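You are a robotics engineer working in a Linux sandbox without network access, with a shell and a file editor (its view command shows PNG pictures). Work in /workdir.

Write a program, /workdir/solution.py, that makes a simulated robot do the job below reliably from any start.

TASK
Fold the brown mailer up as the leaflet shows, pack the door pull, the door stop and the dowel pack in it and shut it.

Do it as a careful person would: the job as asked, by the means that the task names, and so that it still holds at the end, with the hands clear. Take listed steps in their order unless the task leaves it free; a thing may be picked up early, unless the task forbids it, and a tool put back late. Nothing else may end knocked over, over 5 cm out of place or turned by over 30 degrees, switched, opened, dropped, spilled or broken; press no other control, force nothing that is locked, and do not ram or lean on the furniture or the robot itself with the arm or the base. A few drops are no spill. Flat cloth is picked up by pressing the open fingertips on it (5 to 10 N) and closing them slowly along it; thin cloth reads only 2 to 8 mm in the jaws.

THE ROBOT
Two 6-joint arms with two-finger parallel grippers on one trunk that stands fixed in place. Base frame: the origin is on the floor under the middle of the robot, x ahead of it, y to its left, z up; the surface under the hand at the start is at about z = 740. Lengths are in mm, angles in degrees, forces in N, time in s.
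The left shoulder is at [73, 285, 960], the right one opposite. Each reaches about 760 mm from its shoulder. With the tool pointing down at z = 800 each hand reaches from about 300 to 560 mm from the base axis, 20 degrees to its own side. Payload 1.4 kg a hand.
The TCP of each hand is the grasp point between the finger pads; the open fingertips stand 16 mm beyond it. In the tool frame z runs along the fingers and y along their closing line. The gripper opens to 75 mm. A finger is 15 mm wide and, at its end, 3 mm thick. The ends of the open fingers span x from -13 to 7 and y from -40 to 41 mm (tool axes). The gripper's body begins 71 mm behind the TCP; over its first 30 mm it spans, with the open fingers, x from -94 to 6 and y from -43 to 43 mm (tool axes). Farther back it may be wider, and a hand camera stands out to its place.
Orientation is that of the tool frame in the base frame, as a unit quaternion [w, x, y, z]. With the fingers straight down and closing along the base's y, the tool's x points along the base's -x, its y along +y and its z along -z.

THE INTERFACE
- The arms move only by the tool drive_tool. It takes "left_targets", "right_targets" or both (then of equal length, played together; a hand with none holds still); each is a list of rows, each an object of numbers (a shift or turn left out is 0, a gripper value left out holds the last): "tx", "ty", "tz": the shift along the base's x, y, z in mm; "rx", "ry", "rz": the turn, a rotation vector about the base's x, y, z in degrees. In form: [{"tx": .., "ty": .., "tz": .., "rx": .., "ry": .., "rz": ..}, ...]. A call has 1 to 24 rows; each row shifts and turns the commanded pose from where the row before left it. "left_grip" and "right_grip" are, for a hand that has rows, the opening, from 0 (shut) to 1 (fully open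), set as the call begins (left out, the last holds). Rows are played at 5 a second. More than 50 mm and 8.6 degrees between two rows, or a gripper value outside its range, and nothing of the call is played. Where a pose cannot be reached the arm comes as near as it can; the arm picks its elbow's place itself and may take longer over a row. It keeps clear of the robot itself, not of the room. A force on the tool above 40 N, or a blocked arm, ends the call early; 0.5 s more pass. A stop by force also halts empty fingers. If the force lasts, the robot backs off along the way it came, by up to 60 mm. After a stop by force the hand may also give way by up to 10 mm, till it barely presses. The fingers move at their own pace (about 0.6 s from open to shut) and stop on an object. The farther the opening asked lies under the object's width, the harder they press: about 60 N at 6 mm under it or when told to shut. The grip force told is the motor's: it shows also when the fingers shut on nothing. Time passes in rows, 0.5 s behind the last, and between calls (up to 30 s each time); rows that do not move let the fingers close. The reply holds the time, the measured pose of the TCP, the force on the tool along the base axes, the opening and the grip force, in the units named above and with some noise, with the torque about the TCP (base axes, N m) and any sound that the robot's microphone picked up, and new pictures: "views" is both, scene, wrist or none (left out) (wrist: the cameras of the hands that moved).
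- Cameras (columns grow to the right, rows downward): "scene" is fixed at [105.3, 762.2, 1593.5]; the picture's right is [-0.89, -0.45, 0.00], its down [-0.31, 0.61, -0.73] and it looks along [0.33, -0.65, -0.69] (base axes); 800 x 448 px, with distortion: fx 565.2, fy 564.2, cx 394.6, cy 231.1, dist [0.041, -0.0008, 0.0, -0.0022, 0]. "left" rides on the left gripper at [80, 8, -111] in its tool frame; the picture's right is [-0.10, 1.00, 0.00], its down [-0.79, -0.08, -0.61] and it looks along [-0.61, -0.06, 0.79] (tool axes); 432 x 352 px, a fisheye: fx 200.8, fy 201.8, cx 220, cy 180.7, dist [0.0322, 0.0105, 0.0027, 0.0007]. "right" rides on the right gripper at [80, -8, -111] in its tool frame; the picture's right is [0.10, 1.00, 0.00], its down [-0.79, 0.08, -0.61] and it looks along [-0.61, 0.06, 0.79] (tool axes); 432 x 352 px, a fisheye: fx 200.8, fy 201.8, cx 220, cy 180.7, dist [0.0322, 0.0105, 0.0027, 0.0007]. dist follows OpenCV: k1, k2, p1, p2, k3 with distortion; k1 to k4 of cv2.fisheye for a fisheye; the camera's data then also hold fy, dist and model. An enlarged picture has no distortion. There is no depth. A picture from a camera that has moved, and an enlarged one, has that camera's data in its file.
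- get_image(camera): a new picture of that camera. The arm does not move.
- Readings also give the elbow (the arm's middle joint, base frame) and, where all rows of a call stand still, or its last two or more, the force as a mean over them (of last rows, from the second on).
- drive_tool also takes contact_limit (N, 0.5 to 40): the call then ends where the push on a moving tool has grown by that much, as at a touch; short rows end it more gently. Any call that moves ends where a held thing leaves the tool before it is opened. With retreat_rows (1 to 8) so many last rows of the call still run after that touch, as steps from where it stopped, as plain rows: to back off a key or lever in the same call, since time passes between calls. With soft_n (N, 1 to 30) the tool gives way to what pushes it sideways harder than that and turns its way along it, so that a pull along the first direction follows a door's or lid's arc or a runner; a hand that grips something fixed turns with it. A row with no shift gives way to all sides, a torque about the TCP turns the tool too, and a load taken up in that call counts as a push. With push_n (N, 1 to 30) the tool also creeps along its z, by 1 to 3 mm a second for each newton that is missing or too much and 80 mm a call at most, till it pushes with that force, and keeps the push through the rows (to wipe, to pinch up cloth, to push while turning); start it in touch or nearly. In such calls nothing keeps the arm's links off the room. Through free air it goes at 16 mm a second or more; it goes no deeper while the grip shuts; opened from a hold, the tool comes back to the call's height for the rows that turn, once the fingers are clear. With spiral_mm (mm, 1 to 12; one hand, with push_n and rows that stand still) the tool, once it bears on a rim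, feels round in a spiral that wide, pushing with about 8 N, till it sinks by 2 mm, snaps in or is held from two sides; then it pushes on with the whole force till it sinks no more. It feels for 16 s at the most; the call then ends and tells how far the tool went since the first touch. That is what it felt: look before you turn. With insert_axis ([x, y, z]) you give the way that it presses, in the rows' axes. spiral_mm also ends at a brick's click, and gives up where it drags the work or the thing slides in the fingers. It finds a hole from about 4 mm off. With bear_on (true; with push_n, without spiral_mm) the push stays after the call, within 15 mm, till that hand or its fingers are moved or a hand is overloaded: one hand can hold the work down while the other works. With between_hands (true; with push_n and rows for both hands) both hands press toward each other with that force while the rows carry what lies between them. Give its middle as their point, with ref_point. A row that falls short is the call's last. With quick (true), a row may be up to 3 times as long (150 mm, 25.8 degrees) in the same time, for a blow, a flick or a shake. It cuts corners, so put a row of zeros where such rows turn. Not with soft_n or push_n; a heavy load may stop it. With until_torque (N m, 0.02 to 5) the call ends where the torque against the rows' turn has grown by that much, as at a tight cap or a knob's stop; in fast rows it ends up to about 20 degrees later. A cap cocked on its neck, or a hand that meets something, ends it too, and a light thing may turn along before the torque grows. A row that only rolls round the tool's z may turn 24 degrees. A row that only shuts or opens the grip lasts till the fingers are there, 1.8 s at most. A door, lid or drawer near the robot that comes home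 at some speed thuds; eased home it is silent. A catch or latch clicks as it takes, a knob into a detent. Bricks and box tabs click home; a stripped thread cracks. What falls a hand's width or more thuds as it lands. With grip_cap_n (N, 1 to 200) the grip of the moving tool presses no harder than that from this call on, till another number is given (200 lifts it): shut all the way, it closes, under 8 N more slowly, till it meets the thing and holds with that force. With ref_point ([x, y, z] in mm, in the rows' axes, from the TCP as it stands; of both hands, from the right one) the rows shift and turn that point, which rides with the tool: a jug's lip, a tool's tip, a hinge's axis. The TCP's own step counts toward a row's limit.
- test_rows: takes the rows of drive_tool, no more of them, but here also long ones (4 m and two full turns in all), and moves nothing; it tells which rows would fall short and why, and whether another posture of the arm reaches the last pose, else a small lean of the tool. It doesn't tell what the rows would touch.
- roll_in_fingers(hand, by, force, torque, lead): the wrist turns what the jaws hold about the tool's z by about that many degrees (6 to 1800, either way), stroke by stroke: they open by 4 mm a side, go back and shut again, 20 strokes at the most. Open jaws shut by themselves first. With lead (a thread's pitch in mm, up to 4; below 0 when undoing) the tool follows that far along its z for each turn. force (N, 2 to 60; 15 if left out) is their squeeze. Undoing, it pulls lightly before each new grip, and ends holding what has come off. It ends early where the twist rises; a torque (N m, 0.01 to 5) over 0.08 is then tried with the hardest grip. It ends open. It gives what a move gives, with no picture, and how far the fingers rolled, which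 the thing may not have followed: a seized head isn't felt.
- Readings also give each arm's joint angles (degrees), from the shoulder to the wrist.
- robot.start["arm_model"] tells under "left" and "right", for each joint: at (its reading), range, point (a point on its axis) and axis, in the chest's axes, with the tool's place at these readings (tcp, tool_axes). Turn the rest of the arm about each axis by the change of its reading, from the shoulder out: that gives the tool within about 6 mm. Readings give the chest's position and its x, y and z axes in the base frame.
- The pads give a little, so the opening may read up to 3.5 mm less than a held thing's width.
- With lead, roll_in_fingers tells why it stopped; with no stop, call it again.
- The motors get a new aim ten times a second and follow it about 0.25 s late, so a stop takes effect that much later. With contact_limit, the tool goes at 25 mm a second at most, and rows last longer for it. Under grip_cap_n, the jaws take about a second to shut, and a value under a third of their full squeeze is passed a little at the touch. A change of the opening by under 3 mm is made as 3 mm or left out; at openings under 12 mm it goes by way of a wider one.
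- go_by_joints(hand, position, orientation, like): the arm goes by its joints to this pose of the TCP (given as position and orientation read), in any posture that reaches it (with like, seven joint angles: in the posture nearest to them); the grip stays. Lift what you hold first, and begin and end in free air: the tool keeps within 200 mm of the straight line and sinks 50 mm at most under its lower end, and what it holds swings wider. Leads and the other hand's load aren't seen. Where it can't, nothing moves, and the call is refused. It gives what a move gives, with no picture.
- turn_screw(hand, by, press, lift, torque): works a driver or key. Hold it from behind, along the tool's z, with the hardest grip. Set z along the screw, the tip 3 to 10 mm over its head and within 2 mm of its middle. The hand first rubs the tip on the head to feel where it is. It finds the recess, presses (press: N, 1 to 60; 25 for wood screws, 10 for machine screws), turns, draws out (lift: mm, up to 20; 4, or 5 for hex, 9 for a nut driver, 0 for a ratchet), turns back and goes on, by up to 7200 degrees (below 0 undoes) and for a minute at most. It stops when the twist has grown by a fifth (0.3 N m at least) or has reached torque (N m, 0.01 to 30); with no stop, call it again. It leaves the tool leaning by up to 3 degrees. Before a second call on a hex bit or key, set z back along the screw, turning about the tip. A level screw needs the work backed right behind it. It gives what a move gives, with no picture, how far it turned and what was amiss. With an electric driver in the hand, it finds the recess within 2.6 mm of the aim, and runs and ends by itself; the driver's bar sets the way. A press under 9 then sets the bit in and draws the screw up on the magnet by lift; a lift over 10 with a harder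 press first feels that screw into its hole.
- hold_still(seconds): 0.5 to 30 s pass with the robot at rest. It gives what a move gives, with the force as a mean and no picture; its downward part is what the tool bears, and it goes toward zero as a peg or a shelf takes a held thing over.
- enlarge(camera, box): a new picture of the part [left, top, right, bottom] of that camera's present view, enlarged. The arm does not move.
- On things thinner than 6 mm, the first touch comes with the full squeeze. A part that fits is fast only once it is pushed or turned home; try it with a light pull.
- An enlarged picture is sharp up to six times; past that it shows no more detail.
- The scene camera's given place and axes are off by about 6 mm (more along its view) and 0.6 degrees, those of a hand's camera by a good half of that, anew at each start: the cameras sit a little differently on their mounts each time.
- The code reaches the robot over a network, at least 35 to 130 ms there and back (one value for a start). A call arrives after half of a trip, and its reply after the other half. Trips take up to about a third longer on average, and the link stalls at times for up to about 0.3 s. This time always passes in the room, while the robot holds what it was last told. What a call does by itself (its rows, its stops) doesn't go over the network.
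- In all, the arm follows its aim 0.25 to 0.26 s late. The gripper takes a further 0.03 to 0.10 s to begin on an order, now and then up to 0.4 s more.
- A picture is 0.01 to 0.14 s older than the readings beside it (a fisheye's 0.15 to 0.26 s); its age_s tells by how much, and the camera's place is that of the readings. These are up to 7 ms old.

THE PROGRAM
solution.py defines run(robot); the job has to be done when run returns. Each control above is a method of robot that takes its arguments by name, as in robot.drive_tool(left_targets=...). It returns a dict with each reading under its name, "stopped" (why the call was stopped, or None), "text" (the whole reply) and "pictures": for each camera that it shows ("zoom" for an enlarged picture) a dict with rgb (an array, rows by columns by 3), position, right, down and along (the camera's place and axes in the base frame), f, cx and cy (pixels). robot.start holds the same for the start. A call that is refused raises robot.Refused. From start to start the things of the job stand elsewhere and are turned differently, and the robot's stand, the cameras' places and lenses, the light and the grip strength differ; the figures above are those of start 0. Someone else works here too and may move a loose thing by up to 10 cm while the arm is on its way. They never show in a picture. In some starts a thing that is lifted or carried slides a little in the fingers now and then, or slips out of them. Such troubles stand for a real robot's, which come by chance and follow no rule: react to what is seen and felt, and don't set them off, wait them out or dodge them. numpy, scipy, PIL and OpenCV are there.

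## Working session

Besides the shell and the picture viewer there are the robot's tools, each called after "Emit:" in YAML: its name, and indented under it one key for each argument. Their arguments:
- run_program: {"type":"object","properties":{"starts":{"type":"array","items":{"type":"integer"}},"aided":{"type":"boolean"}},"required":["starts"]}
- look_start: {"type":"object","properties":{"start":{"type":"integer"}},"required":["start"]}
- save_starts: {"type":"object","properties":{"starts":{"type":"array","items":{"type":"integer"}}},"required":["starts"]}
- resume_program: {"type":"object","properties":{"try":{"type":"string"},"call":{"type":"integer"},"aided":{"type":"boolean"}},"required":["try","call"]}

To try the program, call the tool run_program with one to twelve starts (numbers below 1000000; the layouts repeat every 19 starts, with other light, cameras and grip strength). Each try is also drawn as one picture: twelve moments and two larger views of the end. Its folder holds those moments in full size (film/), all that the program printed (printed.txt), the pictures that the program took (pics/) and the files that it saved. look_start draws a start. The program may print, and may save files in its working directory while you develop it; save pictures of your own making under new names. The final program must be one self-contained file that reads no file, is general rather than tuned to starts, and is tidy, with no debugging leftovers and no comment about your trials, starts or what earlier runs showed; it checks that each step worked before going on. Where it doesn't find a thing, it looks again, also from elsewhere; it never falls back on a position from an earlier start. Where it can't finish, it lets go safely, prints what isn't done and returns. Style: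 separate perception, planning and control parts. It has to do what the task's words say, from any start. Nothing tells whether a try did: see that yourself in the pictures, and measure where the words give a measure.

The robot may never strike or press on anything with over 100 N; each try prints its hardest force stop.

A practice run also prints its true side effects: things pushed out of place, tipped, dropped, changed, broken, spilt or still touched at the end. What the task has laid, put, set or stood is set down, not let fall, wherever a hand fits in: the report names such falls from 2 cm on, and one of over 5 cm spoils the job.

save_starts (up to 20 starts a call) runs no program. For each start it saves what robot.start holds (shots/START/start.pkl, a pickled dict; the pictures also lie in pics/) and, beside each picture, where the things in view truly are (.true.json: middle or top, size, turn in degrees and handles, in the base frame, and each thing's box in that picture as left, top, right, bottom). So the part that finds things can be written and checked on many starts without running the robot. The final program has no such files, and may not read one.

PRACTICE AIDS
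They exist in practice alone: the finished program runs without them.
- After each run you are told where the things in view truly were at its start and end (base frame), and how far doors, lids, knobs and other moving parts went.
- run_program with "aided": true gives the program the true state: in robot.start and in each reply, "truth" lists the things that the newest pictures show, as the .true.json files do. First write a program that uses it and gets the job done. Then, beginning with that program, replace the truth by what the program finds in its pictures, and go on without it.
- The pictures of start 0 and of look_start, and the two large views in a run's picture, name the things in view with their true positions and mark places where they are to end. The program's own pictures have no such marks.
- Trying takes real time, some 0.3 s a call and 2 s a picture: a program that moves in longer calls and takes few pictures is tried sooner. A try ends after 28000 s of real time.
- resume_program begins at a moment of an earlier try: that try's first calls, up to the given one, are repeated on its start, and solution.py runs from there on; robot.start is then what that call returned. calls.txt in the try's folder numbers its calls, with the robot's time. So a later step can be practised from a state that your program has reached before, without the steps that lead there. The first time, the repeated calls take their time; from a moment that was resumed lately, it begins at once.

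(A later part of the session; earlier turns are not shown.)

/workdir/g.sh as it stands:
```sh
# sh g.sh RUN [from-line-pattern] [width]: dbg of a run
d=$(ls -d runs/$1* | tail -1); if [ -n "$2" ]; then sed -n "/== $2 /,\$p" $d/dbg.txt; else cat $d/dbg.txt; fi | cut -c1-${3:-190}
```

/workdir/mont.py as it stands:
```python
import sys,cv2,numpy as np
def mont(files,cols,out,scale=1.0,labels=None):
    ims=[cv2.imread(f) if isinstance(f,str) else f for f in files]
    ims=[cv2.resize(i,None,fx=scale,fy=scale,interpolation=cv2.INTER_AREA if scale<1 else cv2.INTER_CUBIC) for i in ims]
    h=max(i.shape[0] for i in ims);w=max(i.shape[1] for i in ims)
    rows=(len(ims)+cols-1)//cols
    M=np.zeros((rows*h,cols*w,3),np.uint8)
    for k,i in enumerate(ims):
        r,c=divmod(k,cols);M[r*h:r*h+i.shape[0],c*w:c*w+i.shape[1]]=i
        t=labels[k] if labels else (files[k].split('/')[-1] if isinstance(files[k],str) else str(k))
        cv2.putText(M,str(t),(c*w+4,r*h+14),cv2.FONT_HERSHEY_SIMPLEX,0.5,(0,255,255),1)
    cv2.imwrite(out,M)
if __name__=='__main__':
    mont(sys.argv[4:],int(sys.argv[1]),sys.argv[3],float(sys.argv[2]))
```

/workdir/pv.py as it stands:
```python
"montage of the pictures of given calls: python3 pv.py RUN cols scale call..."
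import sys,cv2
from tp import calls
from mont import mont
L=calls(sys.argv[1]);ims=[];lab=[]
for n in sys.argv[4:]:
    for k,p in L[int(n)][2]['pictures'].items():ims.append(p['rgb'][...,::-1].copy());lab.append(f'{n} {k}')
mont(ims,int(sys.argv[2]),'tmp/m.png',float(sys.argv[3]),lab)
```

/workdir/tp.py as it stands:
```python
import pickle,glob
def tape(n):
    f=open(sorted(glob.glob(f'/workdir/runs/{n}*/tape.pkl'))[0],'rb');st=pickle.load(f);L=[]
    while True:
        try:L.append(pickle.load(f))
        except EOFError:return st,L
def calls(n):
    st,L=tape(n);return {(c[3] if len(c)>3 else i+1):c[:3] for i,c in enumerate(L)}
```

```bash
cd /workdir; cat devf.py; sh g.sh 099_start24 14 200 | head -80
```

```text
import pickle as _pk, sys as _sys, types as _types, traceback as _tb, time as _time
np.set_printoptions(precision=1,suppress=True,linewidth=200)
_m=_types.ModuleType('sol');_sys.modules['sol']=_m
for _k,_v in list(globals().items()):
    if isinstance(_v,(type,_types.FunctionType)) and getattr(_v,'__module__',None)==Job.__module__ and _v is not Job:
        _v.__module__='sol';setattr(_m,_k,_v)
Job.__module__='sol';_m.Job=Job
D=_types.SimpleNamespace(n=0,t=0,tie=None,truth=[],job=None)
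def say(*a):
    with open('dbg.txt','a') as f: print(f'[{D.n}]',*[round(float(x),1) if isinstance(x,float) else x for x in a],file=f)
def pname(n): return n.replace('brown mailer ','').replace(' wall top',' top').replace(' wall','').replace('lid wing','wing').replace('tuck flap','tuck')
def short(n): return n.replace('left ','L').replace('right ','R').replace('front ear','fe').replace('back ear','be').replace('outer','o').replace('inner','i').replace('top','t').replace('wing','w')
class Tape:
    def __init__(s,robot):
        s.r=robot;s.Refused=robot.Refused;s.f=open('tape.pkl','wb');s.start=robot.start;_pk.dump(s.start,s.f)
    def __getattr__(s,name):
        def call(**k):
            try:r=dict(getattr(s.r,name)(**k))
            except s.Refused as e:r=str(e)
            D.n+=1;_pk.dump((name,k,r,D.n),s.f);s.f.flush()
            if isinstance(r,str):
                say('REFUSED',name,r[:200]);raise s.Refused(r)
            D.t=r.get('t',D.t)
            if r.get('pictures'):D.truth=r.get('truth',[])
            if r.get('stopped') or 'short' in r['text']:say('STOP',r.get('stopped'),[l[:200] for l in r['text'].split('\n') if 'short' in l])
            for l in r['text'].split('\n'):
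                if 'heard' in l: say('SOUND',l[:150])
            return r
        return call
def cal(p): return D.tie[1].point(D.tie[0].local(p))
def truebox():
    T=D.truth;F={pname(t['name']):t['now'] for t in T if 'now' in t}
    for t in T:
        if t['name']=='brown mailer' and D.tie:
            p=cal(t['centre']);return Mailer(p[0],p[1],t['yaw']+D.tie[1].yaw-D.tie[0].yaw,F),F,t
    return None,F,None
def truth(tag=''):
    b,F,t=truebox()
    say(tag,'TRUE',b and f'{b.x:.0f} {b.y:.0f} {wrap(b.yaw):.1f} tilt {t["tilt"]}',' '.join(f'{short(k)}={v:.0f}' for k,v in sorted(F.items()) if abs(v)>1.5))
def wares():
    b=truebox()[0]
    for t in D.truth:
        if t['name'] in WARES and D.tie:
            p=cal(t['centre']);say('   true',t['name'],p,'yaw',t['yaw'],'tilt',t['tilt'],*(['in box',b.local(p),wrap(t['yaw']+D.tie[1].yaw-D.tie[0].yaw-b.yaw)] if b and np.abs(b.local(p)[:2]).max()<110 else []))
def scene(tag=''):
    D.job.robot.get_image(camera='scene');truth(tag)
def show(a,tag=''):
    p,R=a.pose();p0,R0=a.planned();b=D.job.box;say(tag,a.name[0],'tip',b.local(p),'err',(p-p0)@b.rot,to_rotvec(R@R0.T)@b.rot,'gap',a.gap)
def wrapm(cls,name,after=None,before=None):
    old=getattr(cls,name)
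    def new(s,*a,**k):
        x=before and before(s,*a,**k)
        r=old(s,*a,**k)
        after and after(s,r,x,*a,**k)
        return r
    setattr(cls,name,new)
def _tie(s,*a):
    t=[t for t in D.truth if t['name']=='brown mailer']
    if not t and 'truth' in s.robot.start: s.robot.get_image(camera='scene');t=[t for t in D.truth if t['name']=='brown mailer']
    if t: D.tie=Mailer(*t[0]['centre'][:2],t[0]['yaw']),s.box;say('tie',s.box.origin-D.tie[0].origin,wrap(s.box.yaw-D.tie[0].yaw))
wrapm(Job,'calibrate',_tie)
_fit=MailerFit.__init__
def _fit2(s,*a,**k):_fit(s,*a,**k);D.fits.append(s.quality)
MailerFit.__init__=_fit2;D.fits=[]
def _abs0(s,view):
    D.fits=[]
    with open(f'ab_{D.n:04d}.pkl','wb') as f:_pk.dump((s.box,[_lean(v) for v in [*s.views[-2:],view]],{**dict.fromkeys(s.loose(),7),**s.doubts},s.shift,truebox()[:2]),f)
def _lean(v):
    v=copy.copy(v)
    for k in('logs','yellowness','redness','brightness'):v.__dict__.pop(k,None)
    return v
def _abs(s,ok,x,view):
    b,F,t=truebox();e=s.box
    txt=' '.join(f'{short(k)}={e.folds[k]:.0f}'+(f'({F[k]:.0f})' if k in F else '') for k in PANELS if k not in s.locked and (abs(e.folds[k])>4 or abs(F.get(k,0))>4) or k in F and abs(F[k]-e.folds[k])>6)
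    say('see' if ok else 'NOT SEEN',*[f'{short(k)}/{s.lead_of.get(k,-1):.0f}' for k,v in s.doubts.items() if v>=20],'q',' '.join(f'{q:.2f}' for q in D.fits),f'{e.x:.0f} {e.y:.0f} {wrap(e.yaw):.0f}',*(['d',b.local(e.origin)[:2],wrap(e.yaw-b.yaw)] if b else []),txt)
wrapm(Job,'absorb',_abs,_abs0)
_cand=Job.candidates
def _cand2(s,views,name,near=None):
    r=_cand(s,views,name,near)
    if _sys._getframe(1).f_code.co_name=='take':say('hover:');_ware(s,r[0] if r else None,0)
    return r
Job.candidates=_cand2
def _ware(s,w,x,*a):
    if not w:return say('ware not seen')
    t=[t for t in D.truth if t['name']==w.name]
    say('ware',w.name,f'{w.x:.0f} {w.y:.0f} {wrap(w.yaw):.0f} lie {w.lie}',*(['d',w.local(cal(t[0]['centre']))[:2],wrap(w.yaw-t[0]['yaw']-D.tie[1].yaw+D.tie[0].yaw)] if t and D.tie else []))
wrapm(Job,'close_look',_ware)
def _ins(s,w,x,*a):
    _ware(s,w,x)
    if w:c=s.box.local(w.point(w.corners)).reshape(-1,3);say('  inside: u',c[:,0].min(),c[:,0].max(),'v',c[:,1].min(),c[:,1].max())
wrapm(Job,'look_inside',_ins)
wrapm(Job,'transfer',before=lambda s,arm,ware,way:say('transfer',arm.name,ware.name,f'cost {way.cost:.0f}',*([f'end {way.end} tilt {way.tilt} lean {way.lean} put {way.put_lean} to {way.goal.x:.0f} {way.goal.y:.0f} {wrap(way.goal.yaw):.0f}'] if way.cost<1e9 else [])))
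wrapm(Job,'look_round',lambda s,*a:say('spots',' '.join(f'{short(k)}({b.x:.0f},{b.y:.0f},{b.yaw:.0f})' for k,b in s.layout.spots.items()),'table',s.table.low,s.table.high,{k:(round(w.x),round(w.y)) for k,w in s.wares.items()}))
def _rec(s,panels):
    e=_sys.exc_info()[1]
    if e:
        say('SETBACK',e,[f'{f.name}:{f.lineno}' for f in _tb.extract_tb(e.__traceback__)][1:-1]);[show(a) for a in s.arms if s.box];scene();wares()
        D.setbacks+=1
        if D.setbacks>MAXSET: raise SystemExit
def _rel(s,*a,**k):
    if _sys._getframe(2).f_code.co_name=='press_lid':show(s,'lid press')
wrapm(Arm,'relax',before=_rel)
wrapm(Job,'recover',before=_rec);D.setbacks=0;MAXSET=7
_attempt=Job.attempt
def _att(s,step,panels):
    i=D.i;D.i+=1
    if i<D.first:return None
    if i>UNTIL: raise SystemExit
    r,s.robot=s.robot,None
    s.views=[_lean(v) for v in s.views]
    with open(f'ck_{i:02d}.pkl','wb') as f:_pk.dump((D.n,_pk.dumps((s.__dict__,D.tie))),f)
    s.robot=r
    say(f'== {i} {D.names[i]}  t={D.t:.0f} cpu={_time.process_time()-D.cpu:.0f}')
    out=_attempt(s,step,panels)
    if 'pack' in D.names[i] or 'shut' in D.names[i]: scene();wares()
    say('done',*[f'{a.name[0]}drift' for a in s.arms if a.adrift]) if any(a.adrift for a in s.arms) else 0
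    return out
Job.attempt=_att
_init=Job.__init__
def _init2(s,robot):
    _init(s,robot);D.job=s;D.i=D.first=0;D.cpu=_time.process_time()
    if RESUME:
        D.n,b=_pk.load(open(RESUME,'rb'));d,D.tie=_pk.loads(b);D.first=int(RESUME[-6:-4])
        d['robot']=robot
        for a,new in zip(d['arms'],s.arms):
            for k,v in new.__dict__.items():a.__dict__.setdefault(k,v)
        s.__dict__.update(d)
    D.names=[x[0] for x in s.steps()]
Job.__init__=_init2
_run=run
def run(robot):
    r=Tape(robot)
    if RESUME: r.start=_pk.load(open(RESUME.rsplit('/',1)[0]+'/tape.pkl','rb'));r.f.seek(0);r.f.truncate();_pk.dump(r.start,r.f)
    try:_run(r);say(f'END t={D.t:.0f}')
    except SystemExit: say('cut short')
    except Exception: say('CRASH',_tb.format_exc()[-1200:])
[288] == 14 roll the left side wall over and click it home  t=700 cpu=45
[295] see Lbe/12 q 0.92 440 -19 -91 d [-0.8  0.9] -1.2 front=87(87) back=75(76) Rfe=88(88) Rbe=93(91) Lfe=90(88) Lbe=83(81)
[321] see Lo/25 q 0.92 450 -21 -92 d [-0.8  0.6] -1.2 front=88(86) back=86(84) Rfe=94(88) Rbe=93 Lfe=81 Lbe=90(90) Lo=83(90) Lt=84(69) Li=100(110)
[337] SETBACK the tabs did not click ['fold_side:2589', 'click_side:2658']
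[337]  l tip [-102.7   20.6  130.4] err [1.4 5.6 0.4] [ 1.2 -1.1 -0. ] gap 0.0
[337]  r tip [ 461.2 -180.   223.2] err [3.8 1.1 3.2] [ 0.2 -0.6 -0.3] gap 39.7
[338]  TRUE 450 -22 -91.2 tilt 0 back=84 front=86 Lbe=90 Lfe=90 Li=109 Lo=90 Lt=69 Rbe=91
[338]    true door pull [328.5 416.  748. ] yaw 85.0 tilt 0
[338]    true door stop [ 482.6 -497.7  748. ] yaw 93.0 tilt 0
[338]    true dowel pack [ 415.3 -579.4  748. ] yaw -48.0 tilt 0
[343] see front/45 back/50 lid/6 tuck/2 Rfe/9 Rbe/14 Rw/10 Lfe/13 Lbe/10 Lo/25 Lt/10 Li/12 Lw/22 q 0.92 451 -19 -92 d [-2.6  1.6] -1.0 front=85(86) back=84(84) Rfe=91 Rbe=95 Lfe=83(90) Lbe=95(90) Lo=8
[358] SETBACK the tabs did not click ['fold_side:2589', 'click_side:2658']
[358]  l tip [-102.    18.5  129.6] err [ 2.   3.5 -0.4] [ 1.1 -1.  -0.1] gap 0.0
[358]  r tip [ 463.5 -181.6  225.5] err [5.  2.2 5.5] [ 0.6 -1.1 -0.4] gap 39.7
[359]  TRUE 450 -22 -91.2 tilt 0 back=84 front=86 Lbe=90 Lfe=90 Li=109 Lo=90 Lt=70 Rbe=91
[359]    true door pull [328.5 416.  748. ] yaw 85.0 tilt 0
[359]    true door stop [ 482.6 -497.7  748. ] yaw 93.0 tilt 0
[359]    true dowel pack [ 415.3 -579.4  748. ] yaw -48.0 tilt 0
[364] see front/49 back/48 lid/9 tuck/2 Rfe/11 Rbe/14 Rw/12 Lfe/9 Lbe/7 Lo/19 Lt/6 Li/2 Lw/18 q 0.92 451 -19 -92 d [-3.   1.7] -1.0 front=86(86) back=85(84) Rfe=90 Rbe=95 Lfe=81(90) Lbe=96(90) Lo=82(9
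[378] SETBACK the tabs did not click ['fold_side:2589', 'click_side:2658']
[378]  l tip [-101.5   18.5  129.2] err [ 2.5  3.5 -0.8] [ 1.1 -1.  -0.1] gap 0.0
[378]  r tip [ 464.7 -181.2  226.6] err [5.6 2.  6.6] [ 0.8 -1.2 -0.5] gap 39.7
[379]  TRUE 450 -22 -91.2 tilt 0 back=84 front=86 Lbe=90 Lfe=90 Li=109 Lo=90 Lt=70 Rbe=91
[379]    true door pull [328.5 416.  748. ] yaw 85.0 tilt 0
[379]    true door stop [ 482.6 -497.7  748. ] yaw 93.0 tilt 0
[379]    true dowel pack [ 415.3 -579.4  748. ] yaw -48.0 tilt 0
[384] see front/53 back/48 lid/9 tuck/2 Rfe/6 Rbe/9 Rw/11 Lfe/9 Lbe/12 Lo/24 Lt/4 Li/6 Lw/23 q 0.91 452 -19 -92 d [-2.5  1.8] -1.1 front=86(86) back=85(84) Rfe=89 Rbe=95 Lfe=81(90) Lbe=96(90) Lo=82(90
[401] SETBACK the tabs did not click ['fold_side:2589', 'click_side:2658']
[401]  l tip [-105.6   19.3  131.8] err [-1.6  4.3  1.8] [ 1.7 -0.2  0.1] gap 0.0
[401]  r tip [ 464.2 -181.5  227.5] err [5.4 1.8 7.5] [ 0.9 -1.4 -0.6] gap 39.7
[402]  TRUE 450 -21 -91.2 tilt 0 back=84 front=86 Lbe=90 Lfe=90 Li=108 Lo=90 Lt=70 Rbe=91
[402]    true door pull [328.5 416.  748. ] yaw 85.0 tilt 0
[402]    true door stop [ 482.6 -497.7  748. ] yaw 93.0 tilt 0
[402]    true dowel pack [ 415.3 -579.4  748. ] yaw -48.0 tilt 0
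[405] END t=942
```

```bash
cd /workdir; cat f/control.py
```

```text
from perception import *

NO_FORCE = np.zeros(3)
SHELF = 162, 852
ESCAPES = (0, 0), (60, 0), (130, 0), (210, 0), (290, 0), (20, 70), (90, 90)


class Setback(Exception):
    """A step did not go as planned."""


def require(condition, complaint):
    if not condition:
        raise Setback(complaint)


@lru_cache(None)
def hand_spheres(gap):
    """Centres, in the tool frame, and radii of spheres that cover the gripper and its camera."""
    spheres = [(x, s * (gap / 2 + r / 2), FINGERTIP - h, r) for s in (1, -1)
               for h, back, r in ((4, -4, 4), (12, -10, 4), (22, -17, 5), (36, -30, 8), (52, -48, 11), (64, -70, 12))
               for x in np.linspace(back, 6.5 - r, 1 + int((6.5 - back) / (1.6 * r)))]
    wide = max(41, gap / 2 + 22) - 12
    spheres += [(x, y, -70, 14) for x in np.linspace(-82, -6, 5) for y in np.linspace(-wide, wide, 5)]
    spheres += [(-44, 0, z, 38) for z in (-100, -130, -160)] + [(x, 0, -128, 12) for x in (10, 30, 50)]
    return np.array(spheres + [(88, 0, -120, 26)])


def shelf_distance(points):
    return np.hypot(np.maximum(points[:, 0] - SHELF[0], 0), np.maximum(points[:, 2] - SHELF[1], 0))


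def spacing(spheres, others):
    """Distance of each sphere from the nearest of some others."""
    return (np.linalg.norm(spheres[0][:, None] - others[0], axis=-1) - others[1]).min(1) - spheres[1]


class Arm:
    """Turns wanted fingertip poses and forces into joint aims that allow for soft joints, friction and play."""
    STIFFNESS = np.array([80, 80, 80, 10, 10, 10.0])
    FRICTION = np.array([0.35, 1.25, 0.88, 0.7, 0.82, 0.52])
    PLAY = np.array([0.19, 0.06, 0.05, 0.08, 0.1, 0.0])

    def __init__(self, name, start):
        self.name = name
        self.side = 1 if name == 'left' else -1
        self.stated = self.chain = Chain(start['arm_model'][name])
        self.base = self.stated.points[0] * [1, 1, 0] + TABLE * UP
        self.bias = np.array([0, 0, -0.25, 0, 0, 0])
        self.point = np.array([0, 0, FINGERTIP])
        self.cargo = np.zeros((0, 4))
        self.grip = None
        self.adrift = False
        self.read(start)
        self.restart()

    def read(self, reply):
        rough = np.array(reply[self.name + '_joint angles'])[Chain.JOINTS]
        self.reading = self.stated.solve(np.array(reply[self.name + '_position']),
                                         from_quat(reply[self.name + '_orientation']), rough, steps=4)[0]
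        self.gap = reply[self.name + '_finger_gap']
        self.gripping = self.gap > 0.9 and reply[self.name + '_gripper_force'] > 2

    def restart(self):
        """Plan on from where the arm stands."""
        self.aim = self.wanted = self.farthest = self.reading
        self.sense, self.trim = np.zeros(6), np.zeros(6)
        self.force = NO_FORCE
        self.queue = []
        self.played()

    def played(self):
        self.last_played = self.wanted, self.farthest, self.sense, self.trim, self.force

    def cancel(self):
        """Forget the rows that have not been played."""
        self.wanted, self.farthest, self.sense, self.trim, self.force = self.last_played
        self.queue, self.grip = [], None

    @property
    def q(self):
        """The joint angles, which trail their motors by the play."""
        return self.reading - self.PLAY * self.last_played[2]

    def pose(self, q=None):
        """Place of the working point, and the tool axes."""
        tcp, rot = self.chain.pose(self.q if q is None else q)
        return tcp + rot @ self.point, rot

    def planned(self):
        return self.pose(self.wanted)

    def solve(self, place, rot, q):
        return self.chain.solve(place - rot @ self.point, rot, q)

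    def posture(self, place, rot):
        """Joint readings for a pose, wherever the arm stands now, and by how much they miss it."""
        azimuth = heading(place - self.base)
        likely, best = -to_rotvec(leaning(azimuth).T @ rot)[2], None
        for roll in sorted((0, -80, 80), key=lambda roll: abs(roll - likely))[:2]:
            found = self.solve(place, rot, np.array([azimuth, 50, 60, 40, 90, roll]))
            best = found if best is None or found[1] < best[1] else best
            if best[1] < 0.1:
                break
        return best

    def margin(self, q):
        """Degrees left to the nearest joint limit."""
        return np.abs(q[:, None] - self.chain.range).min()

    def spheres(self, q, gap=None, chain=None):
        """Centres and radii of spheres that cover the arm from the elbow on, with what it carries."""
        tcp, rot, points, directions = (chain or self.chain).links(q)
        gap = max(self.gap, (self.grip or 0) * JAW) if gap is None else gap
        hand = np.r_[hand_spheres(round(gap)), self.cargo]
        wrist = np.array([(points[3] + points[4]) / 2, points[4], points[4]]) + np.outer((-20, -32, 33), directions[4])
        links = np.r_[np.linspace(points[2], points[3], 9), wrist]
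        return np.r_[tcp + hand[:, :3] @ rot.T, links], np.r_[hand[:, 3], [36] * 8, 47, 38, 39, 37]

    def room(self, q, things, beside=None, beyond=0, gap=None):
        """Least distance of the arm, from so far behind the fingertips on, to things, table, shelf and other arm."""
        points, sizes = self.spheres(q, gap)
        counted = np.linalg.norm(points - self.pose(q)[0], axis=1) >= beyond
        points, sizes = points[counted], sizes[counted]
        room = (np.min([things.query(points)[0], points[:, 2] - TABLE, shelf_distance(points)], 0) - sizes).min()
        return room if beside is None else min(room, spacing((points, sizes), beside).min() - 20)

    def step(self, q, force):
        moved = q - self.farthest
        self.sense = np.where((moved * self.sense <= 0) & (np.abs(moved) > 0.15), np.sign(moved), self.sense)
        self.farthest = np.where(moved * self.sense > 0, q, self.farthest)
        self.wanted, self.force = q, force
        self.send(self.FRICTION * self.sense)

    def torque(self, force, at):
        """What the joints must give for a force at some point."""
        _, _, points, directions = self.chain.links(self.wanted)
        return np.cross(directions, at - points) @ force / 1000

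    def send(self, lead, counter=NO_FORCE, at=NO_FORCE):
        torque = self.torque(self.force, self.planned()[0]) + self.torque(counter, at)
        aim = self.wanted + self.bias + self.trim + lead + self.PLAY * self.sense + np.degrees(torque / self.STIFFNESS)
        self.queue.append(np.clip(aim, self.chain.range[:, 0] + 0.3, self.chain.range[:, 1] - 0.3))

    def brace(self, counter=NO_FORCE, at=NO_FORCE):
        """Queue a row in which the arm stands firm in its friction and answers a force at some point."""
        self.send(0, counter, at)

    def line(self, place=None, rot=None, force=None, speed=120, spin=35, rows=1):
        """Queue a straight move of the working point, ending with this force on what it touches."""
        p0, r0 = self.planned()
        f0 = self.force
        shift = np.zeros(3) if place is None else place - p0
        swing = np.zeros(3) if rot is None else to_rotvec(rot @ r0.T)
        force = f0 if force is None else np.asarray(force, float)
        rows = int(max(rows, np.ceil(5 * max(np.linalg.norm(shift) / speed, np.linalg.norm(swing) / spin) - 0.02)))
        for f in np.arange(1, rows + 1) / rows:
            q, miss = self.solve(p0 + f * shift, from_rotvec(f * swing) @ r0, self.wanted)
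            require(miss < 15, f'the {self.name} arm cannot reach there')
            self.step(q, f0 + f * (force - f0))

    def press(self, force, rows=4):
        """Queue a push from where the arm stands, with enough in hand for the friction of the joints."""
        needed = np.degrees(self.torque(force, self.planned()[0]) / self.STIFFNESS) / self.FRICTION
        self.sense, self.farthest = np.where(np.abs(needed) > 0.7, np.sign(needed), self.sense), self.wanted
        self.line(force=force, rows=rows)

    def row(self, place, rot=None, force=None):
        """Queue a move that takes a single row, to keep in step with the other arm."""
        self.line(place, rot, force, speed=np.inf, spin=np.inf)

    def shift(self, by=NO_FORCE, back=0, **options):
        """Queue a straight move by so much, and so far back along the fingers."""
        place, rot = self.planned()
        self.line(place + by - back * rot[:, 2], **options)

    def route(self, stations):
        """Postures, a row apart, of an eased move by the joints through some postures."""
        stations = np.array([self.wanted, *stations])
        poses = [self.pose(q) for q in stations]
        rows = [0.01 + max(np.abs(qb - qa).max() / 6, np.linalg.norm(b[0] - a[0]) / 32,
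                           np.linalg.norm(to_rotvec(b[1] @ a[1].T)) / 6)
                for qa, qb, a, b in zip(stations, stations[1:], poses, poses[1:])]
        marks, count = np.r_[0, np.cumsum(rows)], 3 + int(sum(rows))
        at = marks[-1] * (1 - cos(180 * np.arange(1, count + 1) / count)) / 2
        return np.stack([np.interp(at, marks, joint) for joint in stations.T], 1)

    def correct(self):
        """Queue a nudge that takes out what is left of the error at the end of a free move."""
        error = self.wanted - self.q
        sense = np.where(np.abs(error) > 0.1, np.sign(error), self.sense)
        nudge = np.where(np.abs(error) > 0.1, error + 0.8 * (self.FRICTION + self.PLAY) * (sense - self.sense), 0)
        self.queue.append(self.aim + nudge)
        self.sense, self.farthest = sense, self.wanted

    def stiffen(self):
        """Lean against whatever load has pushed the arm off its plan."""
        self.trim = np.clip(self.trim + 0.8 * (self.wanted - self.q), -9, 9)

    def relax(self, rows=3):
        """Queue rows in which the arm stops pressing and leaning."""
        force, trim = self.force, self.trim
        for f in np.linspace(1, 0, rows + 1)[1:]:
            self.trim = f * trim
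            self.step(self.wanted, f * force)

    def use(self, finger=None, gap=None):
        """Work with the middle of the fingertips, or with the one fingertip that lies toward a direction."""
        gap = self.gap if gap is None else gap
        across = 0 if finger is None else np.sign(self.planned()[1][:, 1] @ finger) * gap / 2
        self.point = np.array([0, across, FINGERTIP])

    def open(self, gap):
        self.grip = float(np.clip(gap / JAW, 0, 1))

    @property
    def home(self):
        """Where the arm waits: high, on its own side and out of the other's way."""
        return np.array([250, 470 * self.side, 960.0]), leaning(35 * self.side)


class Rig:
    """Plays the queued moves of both arms."""

    def __init__(self, robot):
        self.robot = robot
        self.left, self.right = self.arms = Arm('left', robot.start), Arm('right', robot.start)
        self.clicks = 0

    def other(self, arm):
        return self.left if arm is self.right else self.right

    def call(self, control, **arguments):
        try:
            reply = getattr(self.robot, control)(**arguments)
        except self.robot.Refused as refusal:
            raise Setback(f'the robot refused: {refusal}')
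        if 'left_position' in reply:
            for arm in self.arms:
                arm.read(reply)
        self.clicks += sum(line.count('click') for line in reply['text'].splitlines() if 'heard' in line)
        return reply

    def go(self, still=0, **options):
        """Play what is queued, and then so many rows that stand still."""
        arms = [arm for arm in self.arms if arm.queue or arm.grip is not None]
        if not arms:
            return self.wait(still / 5) if still else None
        rows = {arm: [] for arm in arms}
        for i in range(max(1, *(len(arm.queue) for arm in arms)) + still):
            steps = {}
            for arm in arms:
                p0, r0 = arm.stated.pose(arm.aim)
                arm.aim = arm.queue[i] if i < len(arm.queue) else arm.aim
                p1, r1 = arm.stated.pose(arm.aim)
                steps[arm] = np.r_[p1 - p0, to_rotvec(r1 @ r0.T)]
            parts = 1 + int(max(max(np.linalg.norm(s[:3]) / 49, np.linalg.norm(s[3:]) / 8.5) for s in steps.values()))
            for arm in arms:
                rows[arm] += [dict(zip(('tx', 'ty', 'tz', 'rx', 'ry', 'rz'), (steps[arm] / parts).tolist()))] * parts
        options.update({arm.name + '_grip': arm.grip for arm in arms if arm.grip is not None})
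        for arm in arms:
            arm.queue, arm.grip = [], None
            arm.played()
        try:
            self.play(rows, options)
        except Setback:
            for arm in self.arms:
                arm.restart()
                arm.adrift = True
            raise
        for arm in arms:
            if arm.adrift and not arm.force.any() and arm.room(arm.wanted, cKDTree(self.obstacles())) > 6:
                self.anchor(arm)

    def play(self, rows, options):
        """Send rows, call by call; where the robot holds a row back a little, go on behind it."""
        held_back = 0
        while any(rows.values()):
            reply = self.call('drive_tool', **{arm.name + '_targets': rows[arm][:24] for arm in rows}, **options)
            shorts = re.findall(r'(left|right) hand out of reach.*?row (\d+).*?short by ([\d.]+)', reply['text'])
            held_back += sum(float(by) for _, _, by in shorts)
            require(not reply['stopped'] and held_back < 30, 'a move was cut short')
            for name, _, _ in shorts:
                getattr(self, name).adrift = True
            done = min((int(row) for _, row, _ in shorts), default=24)
            rows = {arm: rest[done:] for arm, rest in rows.items()}

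    def wait(self, seconds):
        self.call('hold_still', seconds=max(0.5, seconds))

    def anchor(self, arm):
        """In free air, tell the robot anew where the arm is to be, since a stop leaves that uncertain."""
        tcp, rot = arm.stated.pose(arm.aim)
        x, y, z, w = Rotation.from_matrix(rot).as_quat().tolist()
        with suppress(Setback):
            self.call('go_by_joints', hand=arm.name, position=tcp.tolist(), orientation=[w, x, y, z],
                      like=np.insert(arm.aim, 2, 0).tolist())
            arm.adrift = False

    def obstacles(self):
        return np.zeros((1, 3))

    def travel(self, arm, place, rot):
        """Queue a move through free air, by the shortest of some ways that keeps clear of everything."""
        goal, miss = arm.posture(place, rot)
        require(miss < 15, f'the {arm.name} arm cannot reach there')
        things, other = cKDTree(self.obstacles()), self.other(arm)
        beside, start = other.spheres(other.wanted), arm.planned()[0]
        at_start, at_goal = (arm.room(q, things, beside) for q in (arm.wanted, goal))

        def raised(q, height, back):
            p, r = arm.pose(q)
            return arm.solve(p + height * UP - back * r[:, 2], r, q)[0]

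        def ways():
            yield []
            home = arm.posture(*arm.home)[0]
            outs, ins = ([raised(q, *escape) for escape in ESCAPES] for q in (arm.wanted, goal))
            yield from sorted(([a, *via, b] for via in ([], [home], [raised(home, 130, 0)]) for a in outs for b in ins),
                              key=lambda way: np.abs(np.diff([arm.wanted, *way, goal], axis=0)).max(1).sum())

        def lack(q):
            here = arm.pose(q)[0]
            need = min(30, at_start + 0.2 * np.linalg.norm(here - start), at_goal + 0.2 * np.linalg.norm(here - place))
            return (need - arm.room(q, things, beside)) * 20 / max(need, 12)

        least, best = 14, None
        for way in ways():
            route, worst = arm.route([*way, goal]), 0
            for q in route[np.argsort(np.arange(len(route)) % 4, kind='stable')]:
                worst = max(worst, lack(q))
                if worst >= least:
                    break
            else:
                least, best = worst, route
            if least < 3:
                break
        require(best is not None, f'the {arm.name} arm finds no free way')
        arm.trim = np.zeros(6)
        for q in best:
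            arm.step(q, NO_FORCE)

    def settle(self, arm, tolerance=1.5):
        """Play what is queued and bring the arm onto its planned place."""
        self.go(still=2)
        for _ in range(3):
            if np.linalg.norm(arm.pose()[0] - arm.planned()[0]) > tolerance:
                arm.correct()
                self.go(still=2)

    def rest(self, *arms):
        """Send arms to where they wait; one that finds the other in its way goes last."""
        for turns_left, arm in zip(range(len(arms) * 2 - 2, -1, -1), arms * 2):
            arm.use()
            if np.linalg.norm(arm.planned()[0] - arm.home[0]) > 5:
                try:
                    self.travel(arm, *arm.home)
                except Setback:
                    if turns_left < 2:
                        raise
                self.go()
```

```bash
cd /workdir; cat rc.py; python3 rc.py 099_start24 296 336 | cut -c1-220
```

```text
"readings of calls: python3 rc.py RUN first last [hand]"
import sys,numpy as np
from tp import calls
np.set_printoptions(precision=1,suppress=True,linewidth=200)
L=calls(sys.argv[1])
for n in range(int(sys.argv[2]),int(sys.argv[3])+1):
    name,k,r=L[n]
    if isinstance(r,str):print(n,name,r);continue
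    s=f"{n} {name[:5]} t={r.get('t',0):.1f}"
    for h in sys.argv[4:] or ('left','right'):
        if h+'_position' in r and (h+'_targets' in k or len(sys.argv)>4):
            s+=f" {h[0]}[{len(k.get(h+'_targets',[]))}] {np.array(r[h+'_position'])} F{np.array(r[h+'_wrist_force'])} gap {r[h+'_finger_gap']} g{r[h+'_gripper_force']}"
    print(s)
296 drive t=716.1 l[18] [468.4  97.3 805.4] F[-2.3  0.7  1.1] gap 28.0 g0.0
297 drive t=719.3 l[6] [469.5  97.4 805.5] F[-4.3  1.1 -0.1] gap 2.6 g14.6
298 drive t=721.7 l[9] [455.5  91.1 796.7] F[ 3.3 -1.3  1. ] gap 2.6 g14.0
299 drive t=722.7 l[2] [456.4  90.9 797.7] F[ 2.7 -2.5 -1.9] gap 2.6 g13.6
300 drive t=724.1 l[3] [456.8  91.2 800. ] F[ 2.1 -1.2 -1.3] gap 27.5 g0.1
301 drive t=725.4 l[3] [420.1  92.5 847.7] F[ 1.2 -0.5  0.7] gap 27.5 g0.1
302 drive t=730.1 l[20] [425.  288.8 770.5] F[-2.  -1.3  0.6] gap 0.0 g0.0
303 drive t=732.1 l[7] [424.3 275.3 752.4] F[-0.4  0.5  0.8] gap 0.0 g0.1 r[7] [379.8 -81.4 813.5] F[ 1.5  1.4 -1.1] gap 2.6 g33.8
304 drive t=733.8 l[5] [421.  233.1 753.2] F[ 1.9  0.9 -1.6] gap 0.0 g0.1
305 drive t=736.0 l[8] [424.  203.9 798.6] F[ 1.5  1.7 -1.9] gap 0.0 g0.1 r[8] [379.9 -76.2 805.2] F[ 0.5 -1.4  7.4] gap 2.6 g34.1
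306 drive t=737.8 l[4] [423.8 203.8 797.5] F[ 2.3  1.8 -2.2] gap 54.4 g0.0
307 drive t=739.6 l[6] [423.6 159.7 825.2] F[ 2.6  2.1 -1.8] gap 54.6 g0.0
308 drive t=741.2 l[4] [423.5 159.5 825.8] F[ 1.7  1.3 -1.7] gap 43.7 g0.0
309 drive t=746.6 l[24] [423.1  86.9 777.2] F[-2.   1.   1.9] gap 43.8 g0.8
310 drive t=749.4 l[11] [425.5  91.7 777.7] F[ 0.1 -0.2  3. ] gap 21.1 g16.1
311 drive t=751.2 l[6] [424.8  92.  776.2] F[-0.7 -0.2 10.6] gap 20.5 g15.7
312 drive t=753.0 l[6] [424.7  92.  776. ] F[-1.   0.   7.7] gap 20.6 g7.0
313 drive t=754.8 l[6] [426.   95.  775.9] F[-0.3 -0.2 -0.7] gap 43.7 g0.0
314 drive t=756.6 l[6] [411.5  93.8 860.3] F[ 2.3 -1.6  0.5] gap 43.7 g0.1
315 drive t=757.6 r[2] [380.8 -74.4 807.1] F[-2.6 -0.9  0.3] gap 2.6 g33.8
316 drive t=759.0 r[3] [381.1 -74.2 807.6] F[-0.6 -0.4  0.4] gap 39.7 g0.1
317 drive t=760.2 r[3] [ 384.3 -110.6  861. ] F[ 0.9  0.1 -0.7] gap 39.7 g0.1
318 drive t=765.6 r[24] [ 259.1 -472.   975.5] F[-0.4  0.3 -1. ] gap 39.7 g0.1
319 drive t=766.4 r[1] [ 257.6 -472.   976.4] F[ 1.4 -0.2 -1. ] gap 39.7 g0.0
320 drive t=769.3 l[11] [381.   79.5 970.1] F[-0.6  0.  -2.3] gap 43.7 g0.1
321 get_i t=0.0
322 drive t=774.3 l[14] [443.9  90.5 846.2] F[-0.1  0.4  1.7] gap 0.0 g42.4
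323 drive t=775.5 l[3] [442.2  88.5 847. ] F[-0.8 -0.3 -1.9] gap 0.0 g42.5
324 drive t=776.7 l[3] [443.5  90.1 847.4] F[ 0.2 -0.1 -2.2] gap 0.0 g42.3
325 drive t=777.9 l[3] [445.3  88.6 851.7] F[-0.9  0.3 -1.7] gap 0.0 g43.1
326 drive t=781.1 l[13] [441.8  90.9 828.9] F[-2.  -0.4 22.4] gap 0.0 g42.8
327 drive t=782.9 l[6] [436.3  88.7 883.6] F[-0.2  1.8 -1.1] gap 0.0 g42.9
328 drive t=784.7 l[6] [415.4  89.  852.5] F[ 2.  -1.   0.4] gap 0.0 g42.2
329 drive t=785.9 l[3] [414.2  89.6 848.8] F[-1.4  2.   0.4] gap 0.0 g42.8
330 drive t=789.1 l[13] [411.4  90.6 829.3] F[-1.8  0.5 21.8] gap 0.0 g42.9
331 drive t=790.9 l[6] [409.9  89.9 887.6] F[-0.3  0.1 -1.5] gap 0.0 g42.5
332 drive t=792.9 l[7] [474.8  90.6 845.7] F[-3.9  2.4 -0.5] gap 0.0 g43.0
333 drive t=794.1 l[3] [475.7  87.8 850.5] F[-0.5  0.5 -1.1] gap 0.0 g42.8
334 drive t=795.3 l[3] [473.5  87.1 848.1] F[ 3.1 -1.9 -1. ] gap 0.0 g42.6
335 drive t=796.5 l[3] [474.1  88.7 850.3] F[-0.5  0.5 -2.1] gap 0.0 g43.0
336 drive t=799.7 l[13] [471.4  90.3 828.1] F[-1.8  0.3 22.6] gap 0.0 g42.6
```

```bash
cd /workdir; for r in 099_start20 099_start22 099_start23 099_start27 099_start33; do echo $r; sh g.sh $r 14 170 | grep -E "== 1[456]|see Lo|see Ro|SOUND|see Lbe|see Rbe" | head -14; done
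```

```text
099_start20
[270] == 14 roll the left side wall over and click it home  t=656 cpu=39
[275] see Lbe/16 q 0.88 437 -16 -91 d [-0.7 -1.1] -0.0 front=86(87) back=73(74) Rfe=86(87) Rbe=89(87) Lfe=91(89) Lbe=88
[300] see Lo/36 q 0.84 446 -17 -92 d [-0.5 -1.6] 0.4 front=84(85) back=89(89) Rfe=87 Rbe=89 Lfe=90(90) Lbe=90(90) Lo=81(90) Lt=84(76) Li=100(103)
[302] SOUND heard: click, click
[303] == 15 roll the right side wall over and click it home  t=730 cpu=42
[305] see Ro/120 q 0.99 446 -17 -91 d [-0.  -1.6] 0.8 Rfe=93(87) Rbe=88
[308] see Ro/118 q 0.94 446 -16 -91 d [-1.3 -1.9] 0.6 Rfe=93(87) Rbe=87
[316] see Rbe/14 q 0.99 441 19 -88 d [-0.4  0.9] 0.0 Rfe=89 Rbe=87
[335] see Ro/27 q 0.97 441 22 -87 d [-1.   0.5] 0.2 Rfe=84(90) Rbe=80(90) Ro=88(90) Rt=78(79) Ri=108(100)
[340] SOUND heard: click, click
[341] == 16 pack the door pull  t=814 cpu=46
099_start22
[290] == 14 roll the left side wall over and click it home  t=716 cpu=49
[296] see Lbe/9 q 0.91 441 -19 -92 d [-2.4 -1.9] -0.4 front=87(88) back=73(73) tuck=8(-0) Rfe=93(90) Rbe=91(88) Lfe=90(90) Lbe=89 Lw=5(-1)
[298] see Lbe/24 q 0.89 442 -20 -92 d [-1.7 -0.8] -0.1 front=87(88) back=74(73) tuck=8(-0) Rfe=93(90) Rbe=91(88) Lfe=91(90) Lbe=89 Lw=5
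[323] see Lo/31 q 0.89 446 -20 -92 d [-1.9 -0.7] -0.3 front=88(88) back=88(88) tuck=8(-0) Rfe=93 Rbe=91 Lfe=89(90) Lbe=90(90) Lo=81(90) Lt=77(78) Li=99(101) Lw=5(-1)
[325] SOUND heard: click, click
[326] == 15 roll the right side wall over and click it home  t=796 cpu=53
[328] see Ro/123 q 0.96 448 -21 -92 d [-1.2  0.5] -0.1 tuck=8(-0) Rfe=92(90) Rbe=91 Lw=5(-1)
[331] see Ro/123 q 0.93 447 -20 -92 d [-2.  -0.3] -0.1 tuck=8(-0) Rfe=91(90) Rbe=90 Lw=5(-1)
[340] see Rbe/13 q 0.97 441 20 -88 d [-1.5  0.9] 0.6 tuck=8(-0) Rfe=90 Rbe=87 Lw=5(-1)
[351] SOUND heard: click, click
[359] see Ro/25 q 0.95 443 21 -87 d [-1.1  2.4] 0.8 tuck=8(-0) Rfe=84(90) Rbe=90(90) Ro=83(90) Rt=78(80) Ri=100(100) Lw=5
[364] == 16 pack the door pull  t=881 cpu=56
099_start23
[270] == 14 roll the left side wall over and click it home  t=642 cpu=34
[277] see Lbe/16 q 0.93 436 -20 -91 d [-1.7  0.1] 0.1 front=87(89) back=71(71) Rfe=86(87) Rbe=89(87) Lfe=89(88) Lbe=89
[302] see Lo/33 q 0.91 443 -19 -92 d [-0.2 -1. ] -0.3 front=85(88) back=87(86) Rfe=87 Rbe=89 Lfe=90(90) Lbe=90(90) Lo=81(90) Lt=77(76) Li=99(103)
[304] SOUND heard: click, click
[305] == 15 roll the right side wall over and click it home  t=718 cpu=37
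[307] see Ro/125 q 0.99 444 -19 -91 d [-0.1 -0.2] -0.1 Rfe=86(87) Rbe=85
[310] see Ro/121 q 0.90 443 -18 -91 d [-1.6 -1. ] -0.2 Rfe=86(87) Rbe=86(87)
[317] see Rbe/15 q 0.99 442 19 -88 d [-0.9  1.8] -0.7 Rfe=86(87) Rbe=86
[337] see Ro/27 q 0.94 445 21 -87 d [-1.   2.4] 0.2 Rfe=89(90) Rbe=90(90) Ro=82(90) Rt=78(78) Ri=100(101)
[340] SOUND heard: click, click
[341] == 16 pack the door pull  t=801 cpu=41
099_start27
[292] == 14 roll the left side wall over and click it home  t=710 cpu=40
[297] see Lbe/11 q 0.97 442 -19 -92 d [ 0.1 -0.7] -0.4 front=88(92) back=73(73) Rfe=98(90) Rbe=92(88) Lfe=92(92) Lbe=87
[299] see Lbe/29 q 0.96 442 -20 -92 d [ 0.6 -0.4] -0.1 front=89(92) back=73(73) Rfe=97(90) Rbe=92(88) Rw=4(1) Lfe=92(92) Lbe=87
[324] see Lo/35 q 0.95 443 -20 -92 d [ 0.7 -0.3] -0.6 front=89(91) back=88(86) Rfe=97 Rbe=92 Rw=4(1) Lfe=89(90) Lbe=90(90) Lo=82(90) Lt=78(76) Li=100(103)
[326] SOUND heard: click, click
[327] == 15 roll the right side wall over and click it home  t=792 cpu=44
[329] see Ro/136 q 0.92 442 -19 -92 d [ 0.2 -1.7] -0.3 Rfe=96(90) Rbe=91
[332] see Ro/127 q 0.96 442 -18 -92 d [-1.5 -1.6] -0.4 Rfe=95(90) Rbe=90(88) Lw=5(-1)
[341] see Rbe/15 q 0.95 440 19 -88 d [-1.   1.2] -0.7 Rfe=89(90) Rbe=87 Lw=5(-1)
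[361] see Ro/20 q 0.94 443 20 -87 d [-1.2  2.6] 0.0 Rfe=89(90) Rbe=90(90) Ro=83(90) Rt=78(77) Ri=100(102) Lw=5
[363] SOUND heard: click, click
[364] == 16 pack the door pull  t=878 cpu=47
099_start33
[303] == 14 roll the left side wall over and click it home  t=718 cpu=40
[310] see Lbe/12 q 0.98 442 -18 -92 d [1.3 0.2] -0.1 front=87(90) back=77(78) lid=-11(-9) Rfe=90(90) Rbe=90(86) Rw=5(1) Lfe=89(88) Lbe=88
[327] SOUND heard: click, click
[335] see Lo/24 q 0.93 448 -20 -92 d [1.7 1.6] 0.5 front=89(89) back=90(91) lid=-10(-9) Rfe=90(90) Rbe=90 Rw=5(1) Lfe=90 Lbe=90(90) Lo=81(90) Lt=78(80) Li=100(100)
[338] == 15 roll the right side wall over and click it home  t=796 cpu=42
[340] see Ro/113 q 0.98 445 -20 -92 d [ 1.2 -1.3] 0.8 lid=-11(-9) Rfe=93(90) Rbe=88 Rw=4(1)
[343] see Ro/109 q 0.96 446 -18 -92 d [-0.7 -0.3] 0.4 lid=-7(-9) Rfe=91(90) Rbe=87(86) Rw=4 Lw=5(-1)
[352] see Rbe/14 q 0.98 436 19 -88 d [ 2.1 -2. ] -0.4 lid=-9(-9) Rfe=91(90) Rbe=86 Lw=5(-1)
[372] see Ro/31 q 0.96 440 17 -87 d [ 3.1 -1.2] 0.4 lid=-9(-9) Rfe=89(90) Rbe=90(90) Ro=83(90) Rt=78(76) Ri=100(103) Lw=5
[377] SOUND heard: click, click
[378] == 16 pack the door pull  t=885 cpu=47
```

```bash
cd /workdir; cat > t_sq.py <<'E'
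import sys,numpy as np
from tp import calls
np.set_printoptions(precision=1,suppress=True,linewidth=200)
for run in sys.argv[1:]:
    L=calls(run)
    for n in sorted(L) if isinstance(L,dict) else range(len(L)):
        try:name,k,r=L[n]
        except Exception: continue
        if isinstance(r,str) or name!='drive_tool':continue
        if k.get('grip_cap_n')==4:
            h='left' if 'left_targets' in k else 'right'
            print(run,h,n,' | '.join(f"{np.array(L[m][2][h+'_position'])} F{np.array(L[m][2][h+'_wrist_force'])} gap {L[m][2][h+'_finger_gap']} g{L[m][2][h+'_gripper_force']}" for m in (n-3,n-2,n-1)), 'click' if any('click' in L[m][2]['text'] for m in range(n-3,n+1)) else '')
E
python3 t_sq.py 099_start20 099_start22 099_start23 099_start24 099_start27 099_start33 | cut -c1-260
```

```text
099_start20 left 292 [416.8  72.7 782.4] F[-2.3  0.5  3.1] gap 43.7 g0.7 | [419.3  80.  784.7] F[-1.4 -2.3  3.8] gap 19.9 g15.6 | [418.3  79.5 783.2] F[-2.7  0.5 10.6] gap 19.6 g15.7 
099_start20 right 327 [422.7 -92.1 781.6] F[-2.9  0.2  3.1] gap 44.5 g1.1 | [424.  -97.8 782.6] F[0.4 1.2 3.7] gap 22.2 g5.5 | [423.1 -99.3 781.7] F[ 0.7  1.7 11.6] gap 19.4 g15.8 
099_start22 left 315 [426.2  84.5 780.3] F[-2.3 -0.6  2.2] gap 44.1 g0.8 | [428.8  92.  782.2] F[-0.3  0.7  4.3] gap 20.3 g15.5 | [427.5  91.  781.3] F[ 0.4  0.1 11.6] gap 19.8 g17.6 
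099_start22 right 351 [425.2 -68.7 783.7] F[-2.7  0.3  3.3] gap 44.5 g0.7 | [428.1 -75.8 785.7] F[0.  0.9 5. ] gap 19.4 g17.8 | [427.  -75.6 784.1] F[-1.4  0.3 11.1] gap 19.3 g16.4 click
099_start23 left 294 [422.8  76.6 780.4] F[-3.   1.3  2.3] gap 44.3 g0.6 | [425.7  84.  783. ] F[-0.9 -1.4  4.7] gap 20.9 g15.3 | [424.5  83.6 781.3] F[-0.7  0.9 10.3] gap 20.5 g16.4 
099_start23 right 328 [435.  -71.7 786.1] F[-2.8  0.   3. ] gap 44.3 g0.7 | [437.6 -79.3 787.7] F[0.9 1.6 5.6] gap 19.8 g16.4 | [436.7 -78.5 786.2] F[-0.9 -0.1 11.8] gap 19.4 g16.1 
099_start24 left 312 [423.1  86.9 777.2] F[-2.   1.   1.9] gap 43.8 g0.8 | [425.5  91.7 777.7] F[ 0.1 -0.2  3. ] gap 21.1 g16.1 | [424.8  92.  776.2] F[-0.7 -0.2 10.6] gap 20.5 g15.7 
099_start27 left 316 [434.2  82.4 782.6] F[-1.4 -0.6  2.5] gap 43.7 g0.8 | [436.4  89.1 784.4] F[-0.2  0.   4.7] gap 20.2 g16.1 | [435.4  88.3 783. ] F[-0.3  0.2 11.1] gap 19.9 g16.6 
099_start27 right 352 [438.6 -55.1 788.1] F[-2.3 -0.5  3. ] gap 44.0 g0.6 | [442.4 -63.4 791.1] F[0.5 1.  4.4] gap 20.4 g9.6 | [441.2 -61.9 788.9] F[-0.3  0.7 11.2] gap 20.0 g16.3 
099_start33 left 327 [428.7  89.2 784.2] F[-1.9 -0.5  2.7] gap 44.2 g0.9 | [430.7  95.6 785.6] F[-0.4 -0.5  4.9] gap 19.0 g18.7 | [429.5  95.3 784.7] F[ 0.7 -0.4 12.3] gap 18.7 g18.9 click
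099_start33 right 363 [426.4 -58.2 780.7] F[-1.8 -0.9  5.6] gap 42.6 g5.8 | [430.2 -70.1 783.4] F[-0.5 -0.7  7.8] gap 21.6 g18.2 | [429.3 -69.1 781.7] F[-0.6 -1.  12.9] gap 21.3 g16.9 
```

```bash
cd /workdir; python3 pv.py 099_start24 2 2 321 343 ; ls runs/099_start24/film | head -20
```

```text
00_0s.png
01_40s.png
02_84s.png
03_116s.png
04_182s.png
05_254s.png
06_346s.png
07_482s.png
08_680s.png
09_800s.png
10_847s.png
11_942s.png
```

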